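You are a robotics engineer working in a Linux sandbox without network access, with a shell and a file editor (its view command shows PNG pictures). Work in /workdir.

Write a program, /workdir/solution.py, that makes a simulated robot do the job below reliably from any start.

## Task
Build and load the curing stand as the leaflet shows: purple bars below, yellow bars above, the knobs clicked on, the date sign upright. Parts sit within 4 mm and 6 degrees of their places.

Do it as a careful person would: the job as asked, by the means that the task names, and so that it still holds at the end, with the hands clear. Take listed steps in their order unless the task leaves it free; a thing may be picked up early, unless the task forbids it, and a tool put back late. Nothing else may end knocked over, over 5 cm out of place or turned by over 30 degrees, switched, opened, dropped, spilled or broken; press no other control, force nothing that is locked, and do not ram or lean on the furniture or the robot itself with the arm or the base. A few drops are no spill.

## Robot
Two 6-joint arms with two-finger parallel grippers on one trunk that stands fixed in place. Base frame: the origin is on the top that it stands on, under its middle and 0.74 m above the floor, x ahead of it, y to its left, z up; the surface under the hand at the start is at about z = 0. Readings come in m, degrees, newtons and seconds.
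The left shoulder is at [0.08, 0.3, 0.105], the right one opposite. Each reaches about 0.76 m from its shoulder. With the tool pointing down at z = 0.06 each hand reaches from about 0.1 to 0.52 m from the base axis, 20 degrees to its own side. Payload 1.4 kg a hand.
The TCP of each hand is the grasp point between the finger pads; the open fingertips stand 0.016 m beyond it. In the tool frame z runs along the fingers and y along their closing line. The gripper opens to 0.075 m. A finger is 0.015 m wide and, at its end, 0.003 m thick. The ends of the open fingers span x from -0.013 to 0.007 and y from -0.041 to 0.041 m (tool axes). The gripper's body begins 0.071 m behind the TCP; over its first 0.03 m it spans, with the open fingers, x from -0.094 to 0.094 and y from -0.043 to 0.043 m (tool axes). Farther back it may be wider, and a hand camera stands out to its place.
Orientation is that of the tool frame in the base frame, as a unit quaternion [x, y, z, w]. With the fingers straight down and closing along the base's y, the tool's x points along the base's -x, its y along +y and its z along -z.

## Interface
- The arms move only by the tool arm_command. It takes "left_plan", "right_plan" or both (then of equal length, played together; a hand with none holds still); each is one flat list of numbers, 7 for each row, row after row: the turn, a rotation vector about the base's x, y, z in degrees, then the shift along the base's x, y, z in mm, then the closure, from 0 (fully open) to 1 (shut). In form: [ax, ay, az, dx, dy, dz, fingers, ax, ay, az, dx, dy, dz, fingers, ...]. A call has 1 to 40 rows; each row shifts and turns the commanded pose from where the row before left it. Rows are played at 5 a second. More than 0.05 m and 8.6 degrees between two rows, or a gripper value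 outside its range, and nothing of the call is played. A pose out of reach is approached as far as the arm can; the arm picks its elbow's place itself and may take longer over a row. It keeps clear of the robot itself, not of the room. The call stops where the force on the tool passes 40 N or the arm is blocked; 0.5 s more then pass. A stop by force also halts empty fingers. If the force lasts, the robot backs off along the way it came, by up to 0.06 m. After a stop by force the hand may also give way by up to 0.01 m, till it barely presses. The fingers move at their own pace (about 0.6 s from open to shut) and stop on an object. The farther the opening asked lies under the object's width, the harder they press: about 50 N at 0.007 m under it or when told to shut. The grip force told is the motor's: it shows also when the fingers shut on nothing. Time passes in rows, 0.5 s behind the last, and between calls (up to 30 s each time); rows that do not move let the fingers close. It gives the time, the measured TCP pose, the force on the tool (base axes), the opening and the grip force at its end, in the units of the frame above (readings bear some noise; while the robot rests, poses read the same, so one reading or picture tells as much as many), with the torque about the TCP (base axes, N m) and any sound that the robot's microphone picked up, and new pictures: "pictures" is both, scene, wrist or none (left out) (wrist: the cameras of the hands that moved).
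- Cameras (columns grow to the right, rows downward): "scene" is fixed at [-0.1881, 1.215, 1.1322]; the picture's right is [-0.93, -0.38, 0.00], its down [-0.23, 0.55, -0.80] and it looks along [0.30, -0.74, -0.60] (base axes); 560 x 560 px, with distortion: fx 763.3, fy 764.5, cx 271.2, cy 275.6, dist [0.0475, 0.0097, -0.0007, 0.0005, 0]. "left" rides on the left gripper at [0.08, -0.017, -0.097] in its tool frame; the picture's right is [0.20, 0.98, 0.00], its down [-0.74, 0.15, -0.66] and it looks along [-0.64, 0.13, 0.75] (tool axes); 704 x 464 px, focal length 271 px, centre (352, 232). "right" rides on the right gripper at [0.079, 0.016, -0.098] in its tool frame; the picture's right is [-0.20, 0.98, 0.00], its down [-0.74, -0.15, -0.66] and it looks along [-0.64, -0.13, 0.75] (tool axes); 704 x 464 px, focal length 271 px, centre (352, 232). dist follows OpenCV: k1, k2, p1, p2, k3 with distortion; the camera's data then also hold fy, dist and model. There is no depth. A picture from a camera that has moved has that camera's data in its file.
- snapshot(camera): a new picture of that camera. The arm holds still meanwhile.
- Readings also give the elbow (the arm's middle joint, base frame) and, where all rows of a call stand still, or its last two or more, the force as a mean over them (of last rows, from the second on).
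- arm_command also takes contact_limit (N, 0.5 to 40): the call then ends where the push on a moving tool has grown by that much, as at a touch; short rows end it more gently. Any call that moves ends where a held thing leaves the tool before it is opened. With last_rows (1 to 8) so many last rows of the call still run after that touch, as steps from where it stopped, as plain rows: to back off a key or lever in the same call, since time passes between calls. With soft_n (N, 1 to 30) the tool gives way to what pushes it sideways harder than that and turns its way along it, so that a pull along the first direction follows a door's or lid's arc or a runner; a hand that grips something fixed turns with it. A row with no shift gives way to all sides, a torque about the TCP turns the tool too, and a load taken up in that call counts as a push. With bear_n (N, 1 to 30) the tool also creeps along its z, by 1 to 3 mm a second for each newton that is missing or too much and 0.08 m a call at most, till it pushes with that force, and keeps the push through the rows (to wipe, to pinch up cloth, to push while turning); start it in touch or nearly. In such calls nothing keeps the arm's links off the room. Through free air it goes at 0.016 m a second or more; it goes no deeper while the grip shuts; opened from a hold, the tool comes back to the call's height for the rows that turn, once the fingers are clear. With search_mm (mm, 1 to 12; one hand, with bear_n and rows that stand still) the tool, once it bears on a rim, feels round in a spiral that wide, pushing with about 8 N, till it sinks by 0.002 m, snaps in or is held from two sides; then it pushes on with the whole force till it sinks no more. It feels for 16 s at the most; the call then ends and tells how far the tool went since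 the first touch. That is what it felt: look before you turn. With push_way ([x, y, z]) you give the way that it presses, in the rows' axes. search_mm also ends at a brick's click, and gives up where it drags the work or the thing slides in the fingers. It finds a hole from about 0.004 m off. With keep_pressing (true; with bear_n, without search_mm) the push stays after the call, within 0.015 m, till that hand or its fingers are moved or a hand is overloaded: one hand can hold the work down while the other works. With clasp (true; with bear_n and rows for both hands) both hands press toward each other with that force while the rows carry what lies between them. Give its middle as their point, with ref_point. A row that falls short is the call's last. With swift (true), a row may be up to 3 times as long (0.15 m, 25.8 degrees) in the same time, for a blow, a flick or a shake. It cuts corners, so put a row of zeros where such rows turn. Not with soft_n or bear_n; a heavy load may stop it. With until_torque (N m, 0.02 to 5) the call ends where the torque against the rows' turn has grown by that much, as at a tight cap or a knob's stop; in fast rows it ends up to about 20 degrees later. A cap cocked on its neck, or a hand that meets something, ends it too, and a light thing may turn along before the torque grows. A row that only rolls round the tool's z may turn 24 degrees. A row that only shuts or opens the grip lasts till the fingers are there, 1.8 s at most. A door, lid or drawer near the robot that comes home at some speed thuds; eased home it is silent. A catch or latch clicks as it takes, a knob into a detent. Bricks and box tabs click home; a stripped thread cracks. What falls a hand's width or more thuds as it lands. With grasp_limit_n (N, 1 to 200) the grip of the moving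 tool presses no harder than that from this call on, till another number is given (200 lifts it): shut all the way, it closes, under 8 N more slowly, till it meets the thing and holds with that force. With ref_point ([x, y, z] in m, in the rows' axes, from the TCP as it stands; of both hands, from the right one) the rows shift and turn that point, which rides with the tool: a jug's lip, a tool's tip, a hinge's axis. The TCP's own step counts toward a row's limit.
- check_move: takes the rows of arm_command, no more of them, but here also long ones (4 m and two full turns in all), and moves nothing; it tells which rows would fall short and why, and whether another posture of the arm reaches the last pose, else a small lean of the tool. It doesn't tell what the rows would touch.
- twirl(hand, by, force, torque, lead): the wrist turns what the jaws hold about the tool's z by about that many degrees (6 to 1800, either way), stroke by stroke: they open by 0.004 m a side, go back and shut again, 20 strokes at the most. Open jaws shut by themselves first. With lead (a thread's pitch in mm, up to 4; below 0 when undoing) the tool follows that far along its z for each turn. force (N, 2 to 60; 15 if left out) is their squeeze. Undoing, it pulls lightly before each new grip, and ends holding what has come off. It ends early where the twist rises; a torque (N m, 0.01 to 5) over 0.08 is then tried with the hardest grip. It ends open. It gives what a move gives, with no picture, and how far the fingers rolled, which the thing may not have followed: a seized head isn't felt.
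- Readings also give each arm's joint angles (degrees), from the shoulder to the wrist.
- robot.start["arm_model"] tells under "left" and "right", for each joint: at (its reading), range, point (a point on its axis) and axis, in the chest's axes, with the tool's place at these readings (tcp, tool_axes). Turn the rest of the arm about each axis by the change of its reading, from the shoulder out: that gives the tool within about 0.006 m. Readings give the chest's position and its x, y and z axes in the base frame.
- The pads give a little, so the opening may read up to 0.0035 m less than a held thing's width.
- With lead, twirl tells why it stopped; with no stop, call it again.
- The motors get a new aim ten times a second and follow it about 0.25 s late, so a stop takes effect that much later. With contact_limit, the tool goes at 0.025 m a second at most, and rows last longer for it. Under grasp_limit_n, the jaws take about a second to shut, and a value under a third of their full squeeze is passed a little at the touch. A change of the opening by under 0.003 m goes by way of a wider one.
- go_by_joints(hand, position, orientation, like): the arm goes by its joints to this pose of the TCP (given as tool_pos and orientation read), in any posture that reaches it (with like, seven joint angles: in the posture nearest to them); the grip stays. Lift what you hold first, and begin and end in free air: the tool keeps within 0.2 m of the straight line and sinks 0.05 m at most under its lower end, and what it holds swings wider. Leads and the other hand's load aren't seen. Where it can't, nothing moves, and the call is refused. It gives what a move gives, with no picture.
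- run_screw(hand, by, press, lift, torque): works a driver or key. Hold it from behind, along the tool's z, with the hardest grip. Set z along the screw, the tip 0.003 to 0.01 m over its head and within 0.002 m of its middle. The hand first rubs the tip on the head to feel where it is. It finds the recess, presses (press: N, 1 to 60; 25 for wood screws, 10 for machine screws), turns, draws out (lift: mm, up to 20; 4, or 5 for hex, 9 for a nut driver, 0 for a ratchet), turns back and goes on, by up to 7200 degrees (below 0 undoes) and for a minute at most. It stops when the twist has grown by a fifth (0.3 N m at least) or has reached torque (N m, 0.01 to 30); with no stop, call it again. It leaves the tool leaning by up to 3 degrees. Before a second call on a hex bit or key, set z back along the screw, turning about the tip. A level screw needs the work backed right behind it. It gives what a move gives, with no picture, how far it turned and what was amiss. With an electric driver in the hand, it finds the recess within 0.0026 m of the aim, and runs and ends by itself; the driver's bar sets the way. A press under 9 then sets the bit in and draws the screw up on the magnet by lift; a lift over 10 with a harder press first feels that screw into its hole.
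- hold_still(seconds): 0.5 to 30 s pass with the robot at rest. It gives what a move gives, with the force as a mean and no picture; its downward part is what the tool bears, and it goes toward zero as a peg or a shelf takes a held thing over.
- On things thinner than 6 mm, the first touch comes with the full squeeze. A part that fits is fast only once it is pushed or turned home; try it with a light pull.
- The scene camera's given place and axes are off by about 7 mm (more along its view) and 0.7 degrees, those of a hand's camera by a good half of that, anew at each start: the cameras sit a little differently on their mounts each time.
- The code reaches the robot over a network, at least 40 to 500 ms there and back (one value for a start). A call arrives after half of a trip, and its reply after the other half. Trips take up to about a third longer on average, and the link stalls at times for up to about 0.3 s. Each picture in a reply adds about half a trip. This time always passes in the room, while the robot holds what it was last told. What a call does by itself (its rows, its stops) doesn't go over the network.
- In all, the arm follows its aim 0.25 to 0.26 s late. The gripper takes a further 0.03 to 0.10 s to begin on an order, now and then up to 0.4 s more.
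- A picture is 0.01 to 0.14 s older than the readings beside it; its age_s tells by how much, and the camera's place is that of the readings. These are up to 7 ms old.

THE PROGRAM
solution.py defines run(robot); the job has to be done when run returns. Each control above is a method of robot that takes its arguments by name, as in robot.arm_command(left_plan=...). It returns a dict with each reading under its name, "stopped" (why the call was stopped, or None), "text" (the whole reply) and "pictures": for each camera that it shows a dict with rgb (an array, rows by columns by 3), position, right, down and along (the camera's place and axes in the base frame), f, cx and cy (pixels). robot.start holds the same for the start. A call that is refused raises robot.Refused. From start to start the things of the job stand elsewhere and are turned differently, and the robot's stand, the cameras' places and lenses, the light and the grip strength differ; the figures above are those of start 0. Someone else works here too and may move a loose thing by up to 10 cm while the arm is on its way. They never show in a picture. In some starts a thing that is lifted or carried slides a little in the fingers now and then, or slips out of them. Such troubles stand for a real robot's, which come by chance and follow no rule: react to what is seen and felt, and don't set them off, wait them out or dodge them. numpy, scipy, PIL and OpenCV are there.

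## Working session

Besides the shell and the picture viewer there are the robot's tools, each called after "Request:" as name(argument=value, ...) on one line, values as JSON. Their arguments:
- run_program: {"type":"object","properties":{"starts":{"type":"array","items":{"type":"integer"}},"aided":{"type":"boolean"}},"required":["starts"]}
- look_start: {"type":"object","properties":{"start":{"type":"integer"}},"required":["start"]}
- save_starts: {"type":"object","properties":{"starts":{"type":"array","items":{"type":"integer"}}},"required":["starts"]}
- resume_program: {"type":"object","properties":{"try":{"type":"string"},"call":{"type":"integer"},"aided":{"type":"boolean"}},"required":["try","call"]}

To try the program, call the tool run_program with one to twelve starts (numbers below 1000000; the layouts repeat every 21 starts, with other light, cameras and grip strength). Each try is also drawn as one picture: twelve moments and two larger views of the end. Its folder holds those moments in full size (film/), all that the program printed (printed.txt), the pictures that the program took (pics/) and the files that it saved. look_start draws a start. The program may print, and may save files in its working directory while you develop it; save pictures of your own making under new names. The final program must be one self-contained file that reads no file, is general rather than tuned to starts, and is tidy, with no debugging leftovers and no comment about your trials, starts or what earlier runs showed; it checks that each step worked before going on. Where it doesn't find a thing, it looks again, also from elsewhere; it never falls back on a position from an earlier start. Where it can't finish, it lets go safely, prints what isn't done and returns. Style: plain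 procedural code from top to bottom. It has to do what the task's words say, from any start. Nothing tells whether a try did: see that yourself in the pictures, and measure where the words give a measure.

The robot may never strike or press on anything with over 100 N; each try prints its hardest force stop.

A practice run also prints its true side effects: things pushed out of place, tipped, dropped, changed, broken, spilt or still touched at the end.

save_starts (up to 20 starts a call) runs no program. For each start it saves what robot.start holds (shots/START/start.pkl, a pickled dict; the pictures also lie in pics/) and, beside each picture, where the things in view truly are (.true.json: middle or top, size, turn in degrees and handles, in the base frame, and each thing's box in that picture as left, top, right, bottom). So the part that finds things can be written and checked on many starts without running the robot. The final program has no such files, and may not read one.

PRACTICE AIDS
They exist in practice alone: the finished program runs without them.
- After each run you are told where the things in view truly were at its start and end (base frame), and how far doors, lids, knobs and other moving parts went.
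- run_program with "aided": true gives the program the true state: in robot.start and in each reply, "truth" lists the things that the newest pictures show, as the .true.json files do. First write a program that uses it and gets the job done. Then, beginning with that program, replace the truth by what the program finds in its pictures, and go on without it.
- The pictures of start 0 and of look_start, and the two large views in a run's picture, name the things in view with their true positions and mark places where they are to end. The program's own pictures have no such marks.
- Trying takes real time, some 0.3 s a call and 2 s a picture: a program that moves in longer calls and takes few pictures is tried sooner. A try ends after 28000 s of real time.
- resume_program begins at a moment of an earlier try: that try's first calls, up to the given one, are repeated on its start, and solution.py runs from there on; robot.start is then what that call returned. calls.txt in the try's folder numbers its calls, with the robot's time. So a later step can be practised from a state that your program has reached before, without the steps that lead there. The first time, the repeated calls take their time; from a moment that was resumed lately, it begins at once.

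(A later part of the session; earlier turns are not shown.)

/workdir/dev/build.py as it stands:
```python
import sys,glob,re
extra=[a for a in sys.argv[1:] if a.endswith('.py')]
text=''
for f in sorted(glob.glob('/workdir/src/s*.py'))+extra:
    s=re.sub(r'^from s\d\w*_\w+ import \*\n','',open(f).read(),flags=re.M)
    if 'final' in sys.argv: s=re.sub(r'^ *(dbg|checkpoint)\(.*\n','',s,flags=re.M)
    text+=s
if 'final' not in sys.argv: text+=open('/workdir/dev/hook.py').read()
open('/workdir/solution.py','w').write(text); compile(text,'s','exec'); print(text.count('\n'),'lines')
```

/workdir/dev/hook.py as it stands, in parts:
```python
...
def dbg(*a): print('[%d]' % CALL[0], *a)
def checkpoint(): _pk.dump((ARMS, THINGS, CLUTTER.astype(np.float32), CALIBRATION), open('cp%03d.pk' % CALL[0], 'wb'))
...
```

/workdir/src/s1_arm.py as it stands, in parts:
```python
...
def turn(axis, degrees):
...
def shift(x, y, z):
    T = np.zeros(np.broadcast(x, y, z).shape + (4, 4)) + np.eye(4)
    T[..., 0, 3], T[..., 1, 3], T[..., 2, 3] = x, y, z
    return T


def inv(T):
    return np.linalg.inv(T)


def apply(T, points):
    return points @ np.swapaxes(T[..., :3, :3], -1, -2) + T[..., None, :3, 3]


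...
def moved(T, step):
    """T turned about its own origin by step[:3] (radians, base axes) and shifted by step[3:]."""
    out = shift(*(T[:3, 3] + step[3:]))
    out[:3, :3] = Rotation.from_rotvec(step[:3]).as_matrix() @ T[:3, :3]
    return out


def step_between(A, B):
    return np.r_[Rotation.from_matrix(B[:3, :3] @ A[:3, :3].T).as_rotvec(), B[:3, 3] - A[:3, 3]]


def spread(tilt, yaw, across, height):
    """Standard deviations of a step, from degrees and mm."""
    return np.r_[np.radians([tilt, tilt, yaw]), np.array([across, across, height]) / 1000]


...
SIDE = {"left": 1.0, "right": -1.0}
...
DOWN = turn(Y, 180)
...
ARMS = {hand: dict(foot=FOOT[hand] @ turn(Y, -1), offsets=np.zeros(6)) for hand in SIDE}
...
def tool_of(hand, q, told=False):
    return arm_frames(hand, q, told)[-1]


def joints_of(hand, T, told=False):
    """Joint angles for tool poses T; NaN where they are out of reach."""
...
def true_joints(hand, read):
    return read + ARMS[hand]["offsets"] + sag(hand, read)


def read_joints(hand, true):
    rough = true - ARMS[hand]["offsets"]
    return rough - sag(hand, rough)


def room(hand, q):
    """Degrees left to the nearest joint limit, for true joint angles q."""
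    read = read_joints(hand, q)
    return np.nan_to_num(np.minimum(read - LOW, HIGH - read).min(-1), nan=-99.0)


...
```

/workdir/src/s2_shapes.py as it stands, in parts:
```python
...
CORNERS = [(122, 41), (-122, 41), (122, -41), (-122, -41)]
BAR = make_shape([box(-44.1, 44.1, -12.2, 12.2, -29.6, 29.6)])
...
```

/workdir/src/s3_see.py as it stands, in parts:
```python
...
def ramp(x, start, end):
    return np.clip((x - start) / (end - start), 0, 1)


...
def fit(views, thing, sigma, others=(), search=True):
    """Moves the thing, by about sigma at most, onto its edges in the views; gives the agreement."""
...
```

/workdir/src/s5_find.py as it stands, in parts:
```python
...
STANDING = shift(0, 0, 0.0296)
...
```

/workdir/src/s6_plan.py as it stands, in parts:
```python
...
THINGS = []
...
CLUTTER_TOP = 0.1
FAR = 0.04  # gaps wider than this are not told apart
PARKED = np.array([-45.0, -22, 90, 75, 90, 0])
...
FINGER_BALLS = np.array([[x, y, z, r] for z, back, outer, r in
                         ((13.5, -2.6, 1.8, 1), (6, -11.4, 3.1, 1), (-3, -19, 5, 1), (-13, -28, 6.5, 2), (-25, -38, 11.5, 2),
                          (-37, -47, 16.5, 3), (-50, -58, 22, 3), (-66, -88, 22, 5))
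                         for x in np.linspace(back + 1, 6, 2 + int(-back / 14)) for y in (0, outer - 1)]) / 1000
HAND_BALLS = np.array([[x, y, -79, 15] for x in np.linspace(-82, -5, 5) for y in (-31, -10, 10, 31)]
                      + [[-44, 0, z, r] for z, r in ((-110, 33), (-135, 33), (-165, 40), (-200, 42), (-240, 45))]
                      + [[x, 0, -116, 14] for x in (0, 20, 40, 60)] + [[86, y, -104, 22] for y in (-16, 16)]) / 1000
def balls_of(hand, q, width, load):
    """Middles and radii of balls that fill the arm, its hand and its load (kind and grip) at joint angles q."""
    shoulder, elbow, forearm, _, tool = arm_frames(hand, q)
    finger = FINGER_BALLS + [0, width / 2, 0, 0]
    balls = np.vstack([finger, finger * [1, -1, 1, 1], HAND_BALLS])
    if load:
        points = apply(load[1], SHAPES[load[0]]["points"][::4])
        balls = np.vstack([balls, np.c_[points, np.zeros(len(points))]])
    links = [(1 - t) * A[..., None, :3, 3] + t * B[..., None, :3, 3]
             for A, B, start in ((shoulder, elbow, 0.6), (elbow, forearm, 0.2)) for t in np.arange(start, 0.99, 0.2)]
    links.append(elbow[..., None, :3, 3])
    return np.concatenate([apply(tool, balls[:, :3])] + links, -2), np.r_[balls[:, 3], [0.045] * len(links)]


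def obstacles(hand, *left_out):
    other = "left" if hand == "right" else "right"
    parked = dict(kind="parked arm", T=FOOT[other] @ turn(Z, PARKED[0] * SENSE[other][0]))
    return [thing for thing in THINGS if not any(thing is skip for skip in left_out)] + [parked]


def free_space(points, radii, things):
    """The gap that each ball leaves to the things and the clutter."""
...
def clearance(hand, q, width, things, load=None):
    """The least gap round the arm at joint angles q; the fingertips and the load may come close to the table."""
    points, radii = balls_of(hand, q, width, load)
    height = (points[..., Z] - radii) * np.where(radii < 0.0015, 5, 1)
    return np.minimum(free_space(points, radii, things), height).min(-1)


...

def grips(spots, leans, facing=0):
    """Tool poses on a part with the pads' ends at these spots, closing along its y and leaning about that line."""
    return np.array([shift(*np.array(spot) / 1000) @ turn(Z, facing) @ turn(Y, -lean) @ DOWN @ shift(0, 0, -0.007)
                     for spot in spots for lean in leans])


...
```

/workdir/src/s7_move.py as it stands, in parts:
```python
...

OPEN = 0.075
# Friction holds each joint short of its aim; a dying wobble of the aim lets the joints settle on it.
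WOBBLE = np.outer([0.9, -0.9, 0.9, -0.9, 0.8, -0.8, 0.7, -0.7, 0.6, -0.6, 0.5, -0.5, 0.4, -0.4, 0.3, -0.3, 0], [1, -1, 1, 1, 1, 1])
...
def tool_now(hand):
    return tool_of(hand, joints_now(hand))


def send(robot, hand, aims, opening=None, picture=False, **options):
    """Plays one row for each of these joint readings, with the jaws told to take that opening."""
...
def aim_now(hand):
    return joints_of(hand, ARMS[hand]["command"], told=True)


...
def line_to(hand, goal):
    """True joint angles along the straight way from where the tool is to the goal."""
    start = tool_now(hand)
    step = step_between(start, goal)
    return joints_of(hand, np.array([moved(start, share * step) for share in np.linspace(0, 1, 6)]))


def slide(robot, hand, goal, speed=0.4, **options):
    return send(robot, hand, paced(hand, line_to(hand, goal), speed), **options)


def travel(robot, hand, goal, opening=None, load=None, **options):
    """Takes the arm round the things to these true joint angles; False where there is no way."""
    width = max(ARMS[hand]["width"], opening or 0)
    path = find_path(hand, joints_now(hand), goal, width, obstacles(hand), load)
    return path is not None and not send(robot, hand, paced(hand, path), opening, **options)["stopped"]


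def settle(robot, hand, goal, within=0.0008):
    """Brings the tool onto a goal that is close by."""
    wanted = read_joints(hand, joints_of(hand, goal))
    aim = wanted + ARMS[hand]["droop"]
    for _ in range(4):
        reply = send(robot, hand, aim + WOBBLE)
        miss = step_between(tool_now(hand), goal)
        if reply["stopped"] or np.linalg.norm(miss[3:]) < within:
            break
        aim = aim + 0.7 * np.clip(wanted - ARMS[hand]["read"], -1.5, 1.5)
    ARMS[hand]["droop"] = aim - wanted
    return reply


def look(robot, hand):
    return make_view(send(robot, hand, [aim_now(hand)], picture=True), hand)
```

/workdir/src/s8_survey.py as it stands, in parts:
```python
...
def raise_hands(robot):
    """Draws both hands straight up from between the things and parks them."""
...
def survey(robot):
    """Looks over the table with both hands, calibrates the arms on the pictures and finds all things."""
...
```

```bash
cd /workdir/src; python - <<'E'
s=open('s6_plan.py').read()
s=s.replace("((13.5, -2.6, 1.8, 1), (6,","((15.5, -2.6, 1.8, 1), (6,")
a=s.index('def grips(')
s=s[:a]+'''def grips(width, spots, leans, facing=np.eye(4)):
    """Grips across that width with the pads' ends at these spots of a part, leaning about the closing line."""
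    return [(width / 1000, shift(*np.array(spot) / 1000) @ facing @ turn(Y, -lean) @ DOWN @ shift(0, 0, -0.009))
            for spot in spots for lean in leans]


def part(all_grips, same, entry, anchor, places):
    """A kind of part: its grips, the turns that leave it the same, how deep it sits, on what, and where."""
    return dict(widths=np.array([grip[0] for grip in all_grips]), grips=np.array([grip[1] for grip in all_grips]),
                same=same, entry=entry, anchor=anchor, places=places)


RISE = 0.045
HALF_TURNS = turn(Z, np.array([0, 180]))
ALL_ROUND = turn(Z, np.arange(0, 360, 20))
BAR_GRIPS = grips(24.4, [(0, 0, 8), (-22, 0, 8), (22, 0, 8)], range(-45, 61, 15))
POCKETS = [shift(x, 0, 0) @ turn(Z, 90) @ STANDING for x in (-0.072, -0.024, 0.024, 0.072)]
HOLES = [shift(x / 1000, y / 1000, 0) for x, y in CORNERS]
# The leaflet's steps, in their order.
PARTS = {
    "purple": part(BAR_GRIPS, HALF_TURNS, 0.006, "base", shift(0, 0, 0.02) @ POCKETS),
    "post": part(grips(20, [(0, 0, 80)], range(0, 61, 10)), ALL_ROUND, 0.016, "base", shift(0, 0, 0.004) @ HOLES),
    "deck": part(grips(24, [(0, 40, 11), (0, -40, 11)], range(-40, 41, 10)), HALF_TURNS, 0.024, "base", [shift(0, 0, 0.106)]),
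    "knob": part(grips(23, [(0, 0, 11)], range(0, 41, 10)), ALL_ROUND, 0.012, "deck", shift(0, 0, 0.012) @ HOLES),
    "yellow": part(BAR_GRIPS, HALF_TURNS, 0.006, "deck", shift(0, 0, 0.012) @ POCKETS),
    "sign": part(grips(60, [(0, 0, 34)], range(40, 71, 5), turn(Z, 90)), np.eye(4)[None], 0.018, "base", [shift(0, -0.076, 0.008)]),
}


def rate_grips(hand, kind, T, things, spare=0.014):
    """Ratings and tool poses for the part at pose T, by way of turning it and by grip; below 0 where one cannot be had."""
    tools = T @ PARTS[kind]["same"][:, None] @ PARTS[kind]["grips"]
    q = joints_of(hand, shift(0, 0, RISE * np.array([0.1, 0.5, 1]))[:, None, None] @ tools)
    slack = room(hand, q).min(0)
    rating, ok = np.full(slack.shape, -1.0), slack > 3
    if ok.any():
        gap = clearance(hand, q[:, ok], np.minimum(PARTS[kind]["widths"][np.nonzero(ok)[1]] + spare, OPEN), things).min(0)
        strain = ramp(q[0, ok, 2], 40, 10) + np.abs(q[0, ok, 4] - 90) / 90 + 0.5 * (1 + tools[ok][:, Z, Z])
        rating[ok] = np.where(gap > 0.003, 3 + 2 * ramp(gap, 0.002, 0.012) + ramp(slack[ok], 3, 12) - strain, -1)
    return rating, tools


def best_ways(options):
    """For each grip, the best rating and its tool pose among these ratings and tool poses."""
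    ratings, tools = (np.vstack(column) for column in zip(*options))
    return ratings.max(0), tools[ratings.argmax(0), np.arange(ratings.shape[1])]


def rate_picks(hand, thing):
    """The best way to take the thing with each grip. The shutting jaws may also turn a standing bar into line."""
    options = [rate_grips(hand, thing["kind"], thing["T"], obstacles(hand, thing))]
    for twist in (-15, 15, -25, 25, -35, 35) if thing["kind"] in ("purple", "yellow") else ():
        T = moved(thing["T"], np.r_[0, 0, np.radians(twist), 0, 0, 0])
        if free_space(apply(T, BAR["points"]), 0, obstacles(hand, thing)).min() > 0.004:
            rating, tools = rate_grips(hand, thing["kind"], T, obstacles(hand), OPEN)
            options.append((rating * (0.7 - abs(twist) / 150), tools))
    return best_ways(options)


def rate_places(hand, thing, T):
    return best_ways([rate_grips(hand, thing["kind"], T, obstacles(hand, thing))])


def the(kind):
    return next(thing for thing in THINGS if thing["kind"] == kind)


def place_pose(kind, place):
    return the(PARTS[kind]["anchor"])["T"] @ PARTS[kind]["places"][place]


def plan_move(things, places):
    """The best way to bring one of the things to one of the places with one grip, or None."""
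    best = dict(rating=0)
    for hand in SIDE:
        puts = {place: rate_places(hand, things[0], place_pose(things[0]["kind"], place)) for place in places}
        for thing in things:
            take, take_tools = rate_picks(hand, thing)
            for place, (put, put_tools) in puts.items():
                rating = np.where(np.minimum(take, put) > 0, take + put, 0)
                k = rating.argmax()
                if rating[k] > best["rating"]:
                    best = dict(rating=rating[k], hand=hand, thing=thing, place=place, grip=k, take=take_tools[k], put=put_tools[k])
    return best if best["rating"] > 0 else None
'''
s=s.replace('''    finger = FINGER_BALLS + [0, width / 2, 0, 0]
    balls = np.vstack([finger, finger * [1, -1, 1, 1], HAND_BALLS])
''','''    balls = np.vstack([FINGER_BALLS, FINGER_BALLS * [1, -1, 1, 1], HAND_BALLS])
''').replace('''    links = [(1''','''    sides = np.r_[np.repeat([0.5, -0.5], len(FINGER_BALLS)), np.zeros(len(balls) - 2 * len(FINGER_BALLS))]
    middles = balls[:, :3] + np.multiply.outer(width, np.outer(sides, [0, 1, 0]))
    links = [(1''').replace("apply(tool, balls[:, :3])","apply(tool, middles)").replace("FAR = 0.04 ","OPEN = 0.075\nFAR = 0.04 ")
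open('s6_plan.py','w').write(s)
s=open('s7_move.py').read()
s=s.replace("OPEN = 0.075\n","STIFFNESS = np.radians([80, 80, 80, 10, 10, 10])  # N m for each degree between a joint and its aim\n")
s=s.replace('''def look(''','''def lower(robot, hand, goal, force=0.0):
    """Goes straight to the goal with a slight wobble, and at the end pushes down with that force; gives the height left."""
    path = read_joints(hand, line_to(hand, goal))
    count = 4 + int(np.linalg.norm(step_between(tool_now(hand), goal)[3:]) / 0.002)
    marks = np.minimum(np.arange(1, count + 9) / count, 1) * (len(path) - 1)
    aims = np.array([np.interp(marks, np.arange(len(path)), column) for column in path.T]).T + ARMS[hand]["droop"]
    q = joints_of(hand, goal)
    sink = (goal[Z, 3] - tool_of(hand, q + 0.01 * np.eye(6))[:, Z, 3]) / np.radians(0.01)
    aims += np.outer(ramp(np.arange(len(aims)), count - 1, count + 5), force * sink / STIFFNESS)
    aims[:-1] += np.outer(0.6 * (-1) ** np.arange(len(aims) - 1), WOBBLE[0] / WOBBLE[0, 0])
    reply = send(robot, hand, aims)
    dbg('  lower', force, step_between(goal, tool_now(hand))[3:] * 1e3, np.degrees(step_between(goal, tool_now(hand))[:3]), 'F', np.array(reply[hand + '_ft_force']), reply.get('sound'), [l for l in reply['text'].split('\\n') if 'sound' in l or 'heard' in l])
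    return tool_now(hand)[Z, 3] - goal[Z, 3]


def relax(robot, hand, opening=None):
    """Takes the push off by aiming at where the arm is; then sets the jaws."""
    aim, read = aim_now(hand), ARMS[hand]["read"]
    send(robot, hand, np.linspace(aim, read, 3 + int(np.abs(aim - read).max() / 3))[1:])
    if opening is not None:
        send(robot, hand, [read] * 2, opening)
    ARMS[hand]["droop"] = np.zeros(6)


def look(''')
s=s.replace('''    ARMS[hand]["droop"] = aim - wanted
''','''    ARMS[hand]["droop"] = aim - wanted
    dbg('  settle', _, miss[3:] * 1e3, np.degrees(miss[:3]), 'droop', aim - wanted)
''')
open('s7_move.py','w').write(s)
E
cat > s9_work.py <<'E'
from s8_survey import *


# ---------------------------------------------------------------- taking and placing

def up(T, height):
    return shift(0, 0, height) @ T


def park(robot, hand):
    if np.abs(aim_now(hand) - PARKED).max() > 3:
        travel(robot, hand, true_joints(hand, PARKED))


def see_stand(view, kind):
    """Fits the part of the stand that the next parts go on, and moves all that is built along with it."""
    anchor = the(kind)
    before = anchor["T"]
    seen = dict(anchor)
    fit([view], seen, spread(0.15, 1.0, 2.5, 0.7), [thing for thing in THINGS if thing is not anchor])
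    dbg('  stand', kind, '%.2f %d' % (seen['match'], seen['shown']), step_between(before, seen['T'])[3:] * 1e3, np.degrees(step_between(before, seen['T'])[:3]), 'doubt', seen['doubt'][3:] * 1e3)
    if seen["match"] > 0.45:
        for thing in THINGS:
            if thing["kind"] == "base" or "place" in thing:
                thing["T"] = seen["T"] @ inv(before) @ thing["T"]
    return seen["match"] > 0.45


def see_load(view, thing, grip):
    """Fits the held thing, which can only have slid or turned between the pads; gives its new grip."""
    back = inv(view["tool"])
    others = [dict(other, T=back @ other["T"]) for other in THINGS if other is not thing]
    held = dict(thing, T=grip)
    fit([dict(view, tool=np.eye(4), C=back @ view["C"])], held, np.r_[np.radians([0.5, 2.5, 0.5]), 0.003, 0.0007, 0.003], others)
    dbg('  load', '%.2f %d' % (held['match'], held['shown']), step_between(grip, held['T'])[3:] * 1e3, np.degrees(step_between(grip, held['T'])[:3]), 'doubt', held['doubt'][3:] * 1e3)
    thing.update(T=view["tool"] @ held["T"], match=held["match"])
    return held["T"]


def holds(hand, width):
    return -0.0045 < ARMS[hand]["width"] - width < 0.002


def widest_opening(hand, tool, width, things):
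    q = joints_of(hand, up(tool, RISE * np.array([0.1, 0.5, 1])))
    openings = np.minimum(width + np.array([0.06, 0.04, 0.03, 0.02, 0.014]), OPEN)
    return openings[np.argmax([min(clearance(hand, q, opening, things).min(), 0.007) for opening in openings])]


def take(robot, move):
    """Looks at the thing from close by, grips it and lifts it; gives its pose in the hand, or None."""
    hand, thing, tool = move["hand"], move["thing"], move["take"]
    width = PARTS[thing["kind"]]["widths"][move["grip"]]
    opening = widest_opening(hand, tool, width, obstacles(hand, thing))
    if not travel(robot, hand, joints_of(hand, up(tool, RISE)), opening):
        return None
    before = thing["T"]
    fit([look(robot, hand)], thing, spread(0.15, 2, 3, 0.4), THINGS)
    dbg('  target', 'open %.0f' % (opening * 1e3), '%.2f %d' % (thing['match'], thing['shown']), step_between(before, thing['T'])[3:] * 1e3, np.degrees(step_between(before, thing['T'])[:3]), 'doubt', thing['doubt'][3:] * 1e3)
    if thing["match"] < 0.45:
        thing["lost"] = True
        return None
    tool = thing["T"] @ inv(before) @ tool
    slide(robot, hand, up(tool, 0.003))
    settle(robot, hand, tool, 0.001)
    send(robot, hand, [aim_now(hand)] * 3, 0)
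    dbg('  shut', ARMS[hand]['width'], step_between(tool, tool_now(hand))[3:] * 1e3)
    if not holds(hand, width):
        relax(robot, hand, opening)
        slide(robot, hand, up(tool, RISE))
        thing["lost"] = True
        return None
    planned = inv(PARTS[thing["kind"]]["grips"][move["grip"]])
    grip = shift(*(inv(tool_now(hand)) @ tool)[:3, 3] * [1, 0, 1]) @ planned
    lower(robot, hand, up(tool, PARTS[thing["kind"]]["entry"] + 0.006))
    slide(robot, hand, up(tool, RISE))
    return grip


def put(robot, move, grip):
    """Carries the held thing over its place, lines it up by the pictures, lowers it and lets go."""
    hand, thing, kind = move["hand"], move["thing"], move["thing"]["kind"]
    width, entry, anchor = PARTS[kind]["widths"][move["grip"]], PARTS[kind]["entry"], PARTS[kind]["anchor"]
    seat = inv(the(anchor)["T"]) @ move["put"] @ inv(PARTS[kind]["grips"][move["grip"]])
    THINGS[:] = [other for other in THINGS if other is not thing]
    arrived = travel(robot, hand, joints_of(hand, up(move["put"], RISE)), load=(kind, grip))
    THINGS.append(thing)
    for attempt in range(6):
        view = look(robot, hand)
        grip = see_load(view, thing, grip)
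        see_stand(view, anchor)
        goal = the(anchor)["T"] @ seat @ inv(grip)
        miss = step_between(thing["T"], the(anchor)["T"] @ seat)
        dbg('  miss', miss[3:] * 1e3, np.degrees(miss[:3]))
        if attempt == 0 or np.linalg.norm(miss[3:5]) > 0.0008:
            if attempt == 0:
                slide(robot, hand, up(goal, entry + 0.007))
            settle(robot, hand, up(goal, entry + 0.004))
        if attempt > 0:
            if lower(robot, hand, goal, 4) < 0.003:
                break
            relax(robot, hand)
            slide(robot, hand, up(goal, entry + 0.007))
            settle(robot, hand, up(goal, entry + 0.004))
    relax(robot, hand, min(width + 0.014, OPEN))
    slide(robot, hand, up(goal, RISE))
    thing.update(T=the(anchor)["T"] @ seat, place=move["place"])
    view = look(robot, hand)
    see_stand(view, anchor)
    seen = dict(thing)
    fit([view], seen, spread(1.5, 1.5, 2, 2), [other for other in THINGS if other is not thing])
    dbg('  check', '%.2f %d' % (seen['match'], seen['shown']), step_between(thing['T'], seen['T'])[3:] * 1e3, np.degrees(step_between(thing['T'], seen['T'])[:3]), 'doubt', seen['doubt'][3:] * 1e3)


def go_on(robot):
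    for kind in list(PARTS)[:3]:
        for _ in range(6):
            things = [thing for thing in THINGS if thing["kind"] == kind]
            loose = [thing for thing in things if "place" not in thing and "lost" not in thing]
            places = set(range(len(PARTS[kind]["places"]))) - {thing.get("place") for thing in things}
            move = plan_move(loose, places) if loose and places else None
            if move is None:
                break
            checkpoint()
            dbg(kind, move['hand'], 'grip', move['grip'], 'place', move['place'], '%.1f' % move['rating'], move['thing']['T'][:2, 3])
            for hand in SIDE:
                if hand != move["hand"]:
                    park(robot, hand)
            grip = take(robot, move)
            if grip is not None:
                put(robot, move, grip)
    checkpoint()


def run(robot):
    raise_hands(robot)
    survey(robot)
    go_on(robot)
E
cd ../dev; sed -i 's/list(PARTS)\[:3\]/list(PARTS)[:1]/' ../src/s9_work.py; python build.py; echo "008_start37 46" > resume.txt
```

```text
1217 lines
```

Request:
resume_program(try="008_start37", call=46)

```text
start 37: the program ran to its end; ended at 443 s after 86 calls; force stops 0; side effects: none; picture: runs/009_start37/film.png
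truly, at the start (base frame, m): curing stand base middle [0.307, 0.086, 0.013], turned -91.0 degrees; slatted deck middle [0.456, 0.069, 0.009], turned -87.0 degrees; corner post middle [0.393, -0.132, 0.069], turned -97.0 degrees; corner post middle [0.387, -0.182, 0.069], turned -97.0 degrees; corner post middle [0.382, -0.231, 0.069], turned -97.0 degrees; corner post middle [0.376, -0.281, 0.069], turned -97.0 degrees; new lavender soap bar middle [0.139, 0.157, 0.03], turned -62.0 degrees; new lavender soap bar middle [0.267, 0.282, 0.03], turned -5.0 degrees; new lavender soap bar middle [0.459, 0.475, 0.03], turned -105.0 degrees; new lavender soap bar middle [0.147, 0.449, 0.03], turned 28.0 degrees; new calendula soap bar middle [0.272, -0.153, 0.03], turned -11.0 degrees; new calendula soap bar middle [0.12, -0.026, 0.03], turned -31.0 degrees; new calendula soap bar middle [0.552, -0.239, 0.03], turned 4.0 degrees; new calendula soap bar middle [0.166, -0.251, 0.03], turned 118.0 degrees; date sign middle [0.341, 0.378, 0.031], turned -54.0 degrees; post knob middle [0.463, 0.258, 0.011], turned 118.0 degrees
truly, at the end (base frame, m): curing stand base middle [0.307, 0.086, 0.013], turned -91.0 degrees; slatted deck middle [0.456, 0.069, 0.009], turned -87.0 degrees; corner post middle [0.393, -0.132, 0.069], turned -97.0 degrees; corner post middle [0.387, -0.182, 0.069], turned -97.0 degrees; corner post middle [0.382, -0.231, 0.069], turned -97.0 degrees; corner post middle [0.376, -0.281, 0.069], turned -97.0 degrees; new lavender soap bar middle [0.322, 0.11, 0.05], turned -1.0 degrees; new lavender soap bar middle [0.324, 0.158, 0.05], turned 0.0 degrees; new lavender soap bar middle [0.321, 0.014, 0.05], turned 179.0 degrees; new lavender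 soap bar middle [0.321, 0.063, 0.05], turned -1.0 degrees; new calendula soap bar middle [0.272, -0.153, 0.03], turned -11.0 degrees; new calendula soap bar middle [0.12, -0.026, 0.03], turned -31.0 degrees; new calendula soap bar middle [0.552, -0.239, 0.03], turned 4.0 degrees; new calendula soap bar middle [0.166, -0.251, 0.03], turned 118.0 degrees; date sign middle [0.341, 0.378, 0.031], turned -54.0 degrees; post knob middle [0.463, 0.258, 0.011], turned 118.0 degrees
doubt [0.09 0.04 0.23]
[87] purple left grip 19 place 1 11.6 [0.12 0.16]
[89]   target open 75 0.94 134 [-0.82 -0.42  0.67] [ 0.08 -0.06  0.17] doubt [0.05 0.06 0.24]
[93]   settle 2 [0.16 0.7  0.2 ] [ 0.17 -0.17  0.13] droop [-0.15  0.03 -0.02 -0.09 -0.04 -0.17]
[94]   shut 0.0245 [ 0.02 -0.5  -0.19]
[95]   lower 0.0 [ 0.49  0.03 -1.08] [ 0.07 -0.11  0.17] F [ 0.5  0.8 -1.5] None []
[99]   load 0.96 100 [-0.2  -0.38 -0.18] [-0.06  0.37  0.63] doubt [0.04 0.03 0.11]
[99]   stand base 0.95 392 [ 1.3   1.   -0.36] [ 0.01 -0.01  0.19] doubt [0.05 0.06 0.09]
[99]   miss [  0.54   1.61 -47.56] [-0.05  0.67  1.07]
[103]   settle 2 [-0.26 -0.17 -0.42] [-0.04 -0.02  0.04] droop [ 0.   -0.09 -0.41  0.57 -0.26 -0.21]
[104]   load 0.98 95 [ 0.03 -0.05 -0.07] [ 0.02  0.13 -0.29] doubt [0.04 0.04 0.11]
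[104]   stand base 0.96 371 [-0.42 -0.38  0.35] [-0.1   0.01 -0.12] doubt [0.04 0.05 0.07]
[104]   miss [ -0.48  -0.43 -10.08] [-0.12 -0.14 -0.37]
[105]   lower 4 [ 0.38 -1.08  0.48] [-0.22  0.14 -0.19] F [ 2.  -0.6  3.6] None []
[109]   stand base 0.95 434 [-0.42  0.02  0.3 ] [ 0.12 -0.02 -0.06] doubt [0.05 0.05 0.09]
[109]   check 0.96 134 [-0.11 -0.74  1.27] [0.14 0.55 0.11] doubt [0.05 0.03 0.28]
[109] purple left grip 11 place 3 11.3 [0.44 0.48]
[111]   target open 75 0.92 134 [-1.05  1.67 -0.23] [0.05 0.09 0.16] doubt [0.05 0.16 0.24]
[114]   settle 1 [0.21 0.5  0.66] [-0.07  0.12 -0.04] droop [ 0.02  0.25 -0.04 -0.11 -0.   -0.01]
[115]   shut 0.0245 [-0.11 -0.4  -0.53]
[116]   lower 0.0 [-2.08 -1.09 -5.51] [-0.12  0.88  0.1 ] F [-1.8 -1.2 -1.4] None []
[119]   load 0.73 89 [ 1.65 -0.79 -2.33] [-0.09  0.81  0.4 ] doubt [0.13 0.06 0.15]
[119]   stand base 0.79 571 [-0.28 -0.34 -0.76] [-0.03 -0.05 -0.05] doubt [0.07 0.07 0.16]
[119]   miss [  1.57  -0.74 -48.11] [-0.23 -0.86  0.14]
[124]   settle 3 [0.47 0.52 0.08] [-0.12 -0.16  0.03] droop [ 0.01 -0.16 -0.63  0.39 -0.16 -0.1 ]
[125]   load 0.72 89 [-0.08 -0.03  0.02] [ 0.08  0.   -0.02] doubt [0.12 0.06 0.16]
[125]   stand base 0.80 534 [0.99 0.18 0.06] [-0.08 -0.07  0.03] doubt [0.06 0.06 0.13]
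[125]   miss [ 1.39  0.78 -9.68] [-0.13 -0.23  0.04]
[127]   settle 1 [ 0.19  0.11 -0.65] [-0.01 -0.02  0.15] droop [-0.11 -0.29 -0.46  0.29 -0.22 -0.11]
[128]   lower 4 [ 0.15 -0.42  1.62] [-0.1  -0.09 -0.27] F [ 1.4 -1.8  4.8] None []
[132]   stand base 0.79 566 [-0.49 -0.1   0.11] [ 0.02 -0.04 -0.1 ] doubt [0.07 0.07 0.15]
[132]   check 0.93 124 [-0.55 -0.75  1.59] [0.1 0.4 0.1] doubt [0.21 0.04 0.26]
real 343 s, cpu 4 s
```

```bash
cd /workdir; ls; wc -l src/*.py dev/*.py; cat src/s1_arm.py src/s2_shapes.py
```

```text
dev
pics
runs
shots
solution.py
src
start0
tmp
   149 src/s1_arm.py
   110 src/s2_shapes.py
   215 src/s3_see.py
   128 src/s4_cal.py
    96 src/s5_find.py
   181 src/s6_plan.py
   116 src/s7_move.py
    54 src/s8_survey.py
   138 src/s9_work.py
    37 dev/armfit.py
     9 dev/build.py
    25 dev/c.py
    22 dev/col.py
    11 dev/data.py
   112 dev/e.py
    51 dev/fing.py
    15 dev/fric.py
    79 dev/geo.py
    38 dev/hook.py
    65 dev/joint.py
    67 dev/k.py
    28 dev/kin.py
    45 dev/ld.py
    28 dev/lg.py
    22 dev/mont.py
    17 dev/pf.py
    10 dev/pj.py
    40 dev/plan_survey.py
    39 dev/ref.py
    26 dev/rough.py
    24 dev/scenes.py
    70 dev/sfm.py
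    18 dev/summ.py
    18 dev/t1.py
     5 dev/t_a.py
    22 dev/t_b.py
    25 dev/t_c.py
    16 dev/t_cal.py
    14 dev/t_cal2.py
    14 dev/t_cal3.py
    19 dev/t_cal4.py
    11 dev/t_d.py
     9 dev/t_e.py
    13 dev/t_f.py
    11 dev/t_g.py
     9 dev/t_h.py
    11 dev/t_i.py
    16 dev/t_j.py
    12 dev/t_mount.py
    10 dev/t_ov.py
    10 dev/t_pairs.py
     9 dev/t_small.py
    14 dev/top.py
    35 dev/x1.py
    57 dev/x2.py
    61 dev/x3.py
    57 dev/x4.py
    30 dev/x5.py
  2593 total
"""Builds and loads the soap curing stand with two arms and their hand cameras.

The program calibrates both arms on a survey of the table, finds the parts by colour and by
their edges, and then follows the leaflet: purple bars, posts, deck, knobs, yellow bars, sign.
Lengths are in m (the drawings of the parts in mm), angles in degrees, poses are 4 x 4 matrices.
"""
import cv2
import numpy as np
from scipy.spatial import ConvexHull
from scipy.spatial.transform import Rotation

# ---------------------------------------------------------------- poses

X, Y, Z = 0, 1, 2
RANDOM = np.random.default_rng(0)


def turn(axis, degrees):
    angle = np.radians(degrees)
    T = np.zeros(np.shape(angle) + (4, 4)) + np.eye(4)
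    i, j = (axis + 1) % 3, (axis + 2) % 3
    T[..., i, i] = T[..., j, j] = np.cos(angle)
    T[..., j, i], T[..., i, j] = np.sin(angle), -np.sin(angle)
    return T


def shift(x, y, z):
    T = np.zeros(np.broadcast(x, y, z).shape + (4, 4)) + np.eye(4)
    T[..., 0, 3], T[..., 1, 3], T[..., 2, 3] = x, y, z
    return T


def inv(T):
    return np.linalg.inv(T)


def apply(T, points):
    return points @ np.swapaxes(T[..., :3, :3], -1, -2) + T[..., None, :3, 3]


def unit(v):
    return v / np.maximum(np.linalg.norm(v, axis=-1, keepdims=True), 1e-12)


def moved(T, step):
    """T turned about its own origin by step[:3] (radians, base axes) and shifted by step[3:]."""
    out = shift(*(T[:3, 3] + step[3:]))
    out[:3, :3] = Rotation.from_rotvec(step[:3]).as_matrix() @ T[:3, :3]
    return out


def step_between(A, B):
    return np.r_[Rotation.from_matrix(B[:3, :3] @ A[:3, :3].T).as_rotvec(), B[:3, 3] - A[:3, 3]]


def spread(tilt, yaw, across, height):
    """Standard deviations of a step, from degrees and mm."""
    return np.r_[np.radians([tilt, tilt, yaw]), np.array([across, across, height]) / 1000]


# ---------------------------------------------------------------- the arms

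SIDE = {"left": 1.0, "right": -1.0}
SENSE = {"left": np.array([-1.0, 1, 1, 1, 1, 1]), "right": np.array([1.0, 1, 1, 1, -1, -1])}
ZERO = np.array([0.0, 0, 90, 90, 90, 0])
LOW = np.array([-148.0, -88, 2, -88, 2, -118])
HIGH = np.array([173.0, 118, 175, 88, 178, 118])
DOWN = turn(Y, 180)
FLANGE = shift(-0.044, 0, -0.1663) @ DOWN
GIVE = np.array([0, 0.045, 0.12, 0.35, 1.0, 0])  # degrees that a joint bends for each N m
FOOT = {hand: shift(0.06, 0.3 * side, 0) for hand, side in SIDE.items()}
# The true foot and the joint offsets come from the calibration; mount, command and reading are added later.
ARMS = {hand: dict(foot=FOOT[hand] @ turn(Y, -1), offsets=np.zeros(6)) for hand in SIDE}


def arm_frames(hand, q, told=False):
    """Shoulder, elbow, forearm's end, wrist and tool for joint angles q: the true ones, or as the robot tells them."""
    a = (np.asarray(q, float) - ZERO) * SENSE[hand]
    shoulder = (FOOT[hand] if told else ARMS[hand]["foot"]) @ turn(Z, a[..., 0]) @ shift(0.02, 0, 0.105)
    elbow = shoulder @ turn(Y, a[..., 1]) @ shift(0, 0, 0.264)
    forearm = elbow @ turn(Y, a[..., 2]) @ shift(0.245, 0, 0.06)
    wrist = forearm @ turn(Y, a[..., 3]) @ shift(0, 0, -0.074)
    return shoulder, elbow, forearm, wrist, wrist @ turn(X, a[..., 4]) @ turn(Z, a[..., 5]) @ FLANGE


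def tool_of(hand, q, told=False):
    return arm_frames(hand, q, told)[-1]


def joints_of(hand, T, told=False):
    """Joint angles for tool poses T; NaN where they are out of reach."""
    wrist = inv(FOOT[hand] if told else ARMS[hand]["foot"]) @ T @ inv(FLANGE)
    w = wrist[..., :3, 3] - [0, 0, 0.105]
    swing = np.arctan2(w[..., 1], w[..., 0])
    M = turn(Z, -np.degrees(swing)) @ wrist
    pitch = np.arctan2(M[..., 0, 2], M[..., 2, 2])
    u = np.hypot(w[..., 0], w[..., 1]) - 0.02 + 0.074 * np.sin(pitch)
    v = w[..., 2] + 0.074 * np.cos(pitch)
    upper, lower = 0.264, np.hypot(0.245, 0.06)
    cosine = (u * u + v * v - upper**2 - lower**2) / (2 * upper * lower)
    bend = np.arccos(np.where(np.abs(cosine) <= 1, cosine, np.nan))
    lift = np.arctan2(u, v) - np.arctan2(lower * np.sin(bend), upper + lower * np.cos(bend))
    fold = bend - np.arctan2(0.245, 0.06)
    sway, roll = -np.arcsin(np.clip(M[..., 1, 2], -1, 1)), np.arctan2(M[..., 1, 0], M[..., 1, 1])
    return np.degrees(np.stack([swing, lift, fold, pitch - lift - fold, sway, roll], -1)) * SENSE[hand] + ZERO


def sag(hand, q):
    """How far the joints bend under the arm's own weight; the readings do not show it."""
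    frames = arm_frames(hand, q)
    points = [F[..., :3, 3] for F in frames[:4]] + [(frames[4] @ [-0.03, 0, -0.11, 1])[..., :3]]
    masses = [0.7, 1.2, 0.95, 0.4, 0.9]
    torque = np.zeros(np.shape(q))
    for k in range(4):
        axis = frames[k][..., :3, X if k == 3 else Y]
        lever = sum(m * (p - points[k]) for m, p in zip(masses[k + 1:], points[k + 1:]))
        torque[..., k + 1] = -9.81 * np.cross(axis, lever)[..., Z]
    return GIVE * torque * SENSE[hand]


def true_joints(hand, read):
    return read + ARMS[hand]["offsets"] + sag(hand, read)


def read_joints(hand, true):
    rough = true - ARMS[hand]["offsets"]
    return rough - sag(hand, rough)


def room(hand, q):
    """Degrees left to the nearest joint limit, for true joint angles q."""
    read = read_joints(hand, q)
    return np.nan_to_num(np.minimum(read - LOW, HIGH - read).min(-1), nan=-99.0)


def told_tool(reply, hand):
    T = shift(*reply[hand + "_tool_pos"])
    T[:3, :3] = Rotation.from_quat(reply[hand + "_orientation"]).as_matrix()
    return T


def told_camera(picture):
    C = shift(*picture["position"])
    C[:3, :3] = Rotation.from_matrix(np.c_[picture["right"], picture["down"], picture["along"]]).as_matrix()
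    return C


def told_joints(reply, hand):
    return joints_of(hand, told_tool(reply, hand), told=True)
from s1_arm import *


# ---------------------------------------------------------------- shapes

def box(x0, x1, y0, y1, z0, z1):
    return np.array([[x, y, z] for x in (x0, x1) for y in (y0, y1) for z in (z0, z1)], float)


def lathe(*profile, sides=20):
    """Corners of a round solid about z, from pairs of radius and height."""
    angles = np.arange(sides) * 2 * np.pi / sides
    return np.array([[r * np.cos(a), r * np.sin(a), z] for r, z in profile for a in angles])


def make_shape(solids, holes=(), gap=2.5):
    """Faces, bounding boxes and points along the edges of convex solids with round holes."""
    planes, edges = [], []
    for k, corners in enumerate(solids):
        hull = ConvexHull(corners)
        planes.append(np.unique(hull.equations.round(6), axis=0) * [1, 1, 1, 0.001])
        for f, triangle in enumerate(hull.simplices):
            for m, g in enumerate(hull.neighbors[f]):
                normals = hull.equations[[f, g], :3]
                if f < g and normals[0] @ normals[1] < 0.9995:
                    a, b = corners[np.delete(triangle, m)]
                    count = max(1, int(np.linalg.norm(b - a) / gap))
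                    for t in (np.arange(count) + 0.5) / count:
                        edges.append(np.r_[(a + t * (b - a)) / 1000, unit(b - a), normals.ravel(), k])
    edges = np.array(edges)
    for k, faces in enumerate(planes):
        heights = edges[:, :3] @ faces[:, :3].T + faces[:, 3]
        parallel = np.maximum(edges[:, 6:9] @ faces[:, :3].T, edges[:, 9:12] @ faces[:, :3].T) > 0.999
        flush = (heights.max(1) < 1e-5) & (parallel & (heights > -1e-5)).any(1)
        edges = edges[(edges[:, 12] == k) | ~(flush | (heights.max(1) < -1e-5))]
    for x, y, z, r in holes:
        rim = [np.r_[([x, y, z] + r * p) / 1000, -p[1], p[0], 0, 0, 0, 1, 0, 0, 1, -1] for p in lathe((1, 0))]
        edges = np.vstack([edges, rim])
    low, high = np.array([[c.min(0), c.max(0)] for c in solids]).transpose(1, 0, 2) / 1000
    return dict(solids=[c / 1000 for c in solids], planes=planes, middles=(low + high) / 2, halves=(high - low) / 2,
                points=edges[:, :3], tangents=edges[:, 3:6], normals=edges[:, 6:12].reshape(-1, 2, 3),
                sharp=((edges[:, 6:9] * edges[:, 9:12]).sum(1) < 0.8) | (edges[:, 12] < 0))


def finger_solids(side, apart=0.0):
    cuts = [box(back, 7, side * (apart + inner), side * (apart + outer), z, z)[::2] for z, back, inner, outer in
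            ((13.2, -2.6, -1.0, 1.8), (6, -11.4, -0.8, 3.1), (-13, -28, 0, 6.5), (-50, -58, 1.6, 22), (-62, -62, 2, 23.5))]
    return [np.vstack(pair) for pair in zip(cuts, cuts[1:])]


def jaw_outline(apart):
    """Both fingers, with only the edges that stand out against the room."""
    shape = make_shape(finger_solids(1, apart) + finger_solids(-1, apart), gap=1.5)
    points = shape["points"] * 1000
    use = (points[:, Z] > -45) & ((apart > 0) | ((points[:, X] > 6) & (np.abs(points[:, Y]) > 1.7)))
    return dict(shape, sharp=np.zeros(use.sum(), bool), **{key: shape[key][use] for key in ("points", "tangents", "normals")})


def frame_solids(feet, floor):
    """A slatted frame, long along x, with four pockets whose floor lies at that height."""
    solids, top = [], floor + 6
    for s in (1, -1):
        solids += [box(s * 108, s * 136, -55, 55, feet, floor), box(-108, 108, s * 28, s * 52, feet, floor),
                   box(-108, 108, s * 46.6, s * 52, floor, top)]
        for a, b in ((-100, -86.2), (-57.8, -38.2), (-9.8, 9.8), (38.2, 57.8), (86.2, 100)):
            solids.append(np.vstack([box(a, b, s * 28, s * 46.6, floor, top - 3), box(a + 3, b - 3, s * 28, s * 46.6, top, top)]))
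    return solids


def slot_solids(y):
    """The walls of a slot for the sign, with its middle at y."""
    return [box(-33.5, 33.5, y - 7, y - 3, 7.5, 26), box(-33.5, 33.5, y + 3, y + 7, 7.5, 26),
            box(-33.5, -31, y - 3, y + 3, 7.5, 26), box(31, 33.5, y - 3, y + 3, 7.5, 26)]


CORNERS = [(122, 41), (-122, 41), (122, -41), (-122, -41)]
BAR = make_shape([box(-44.1, 44.1, -12.2, 12.2, -29.6, 29.6)])
POST = [lathe((10, 16), (10, 102)), lathe((5, 102), (5, 122), (3, 126)), lathe((4, 0), (6, 3), (6, 16))]
RACK = [box(-97, 97, -20, 20, 6, 22), box(-97, 97, -30, 30, 0, 6)]
RACK_HOLES = (-75, -25, 25, 75)
SHAPES = {
    "finger": make_shape(finger_solids(1) + [box(-90, 7, -33, 24, -71, -62)]),
    "thumb": make_shape(finger_solids(-1) + [box(-90, 7, -24, 33, -71, -62)]),
    "jaws": jaw_outline(37.5),
    "shut jaws": jaw_outline(0),
    "palm": make_shape([box(-94, 7, -43, 43, -101, -70)]),
    "base": make_shape(frame_solids(4.3, 20) + slot_solids(-76) + [box(-40, 40, -84, -52, 0.5, 7.5)],
                       [(x, y, 20, 6.2) for x, y in CORNERS]),
    "deck": make_shape(frame_solids(0.5, 12), [(x, y, 12, 5.7) for x, y in CORNERS]),
    "purple": BAR,
    "yellow": BAR,
    "post": make_shape(POST),
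    "knob": make_shape([lathe((11.5, 0), (11.5, 11), (10.6, 15.4), (8.1, 19.1), (4.4, 21.6), (0.5, 22.5))]),
    "sign": make_shape([box(-30, 30, -2, 2, 0, 45)]),
    "holder": make_shape(slot_solids(0) + [box(-36, 36, -20, 20, 0, 8)]),
    "rack": make_shape(RACK),
    "full rack": make_shape(RACK + [solid + [x, 0, 6] for x in RACK_HOLES for solid in POST[:2]]),
    "leaflet": make_shape([box(0, 8, -210, 210, 0, 300)], gap=6),
    "trunk": make_shape([lathe((47, 0), (47, 42)), lathe((33, 42), (33, 100)), box(-150, 15, -22, 22, 100, 500)], gap=20),
    "pedestal": make_shape([lathe((42, 0), (42, 150))], gap=20),
    "parked arm": make_shape([box(-150, 60, -50, 50, 130, 400), box(-120, 330, -60, 60, 220, 520)], gap=20),
}
MATERIAL = {"purple": "purple", "yellow": "yellow", "knob": "red", "sign": "dark", "leaflet": "paper"}


def gaps(points, thing):
    """How far the points are from the boxes round the thing's solids; below 0 inside."""
    shape = SHAPES[thing["kind"]]
    out = np.abs(apply(inv(thing["T"]), points)[..., None, :] - shape["middles"]) - shape["halves"]
    return (np.linalg.norm(np.maximum(out, 0), axis=-1) + np.minimum(out.max(-1), 0)).min(-1)
```

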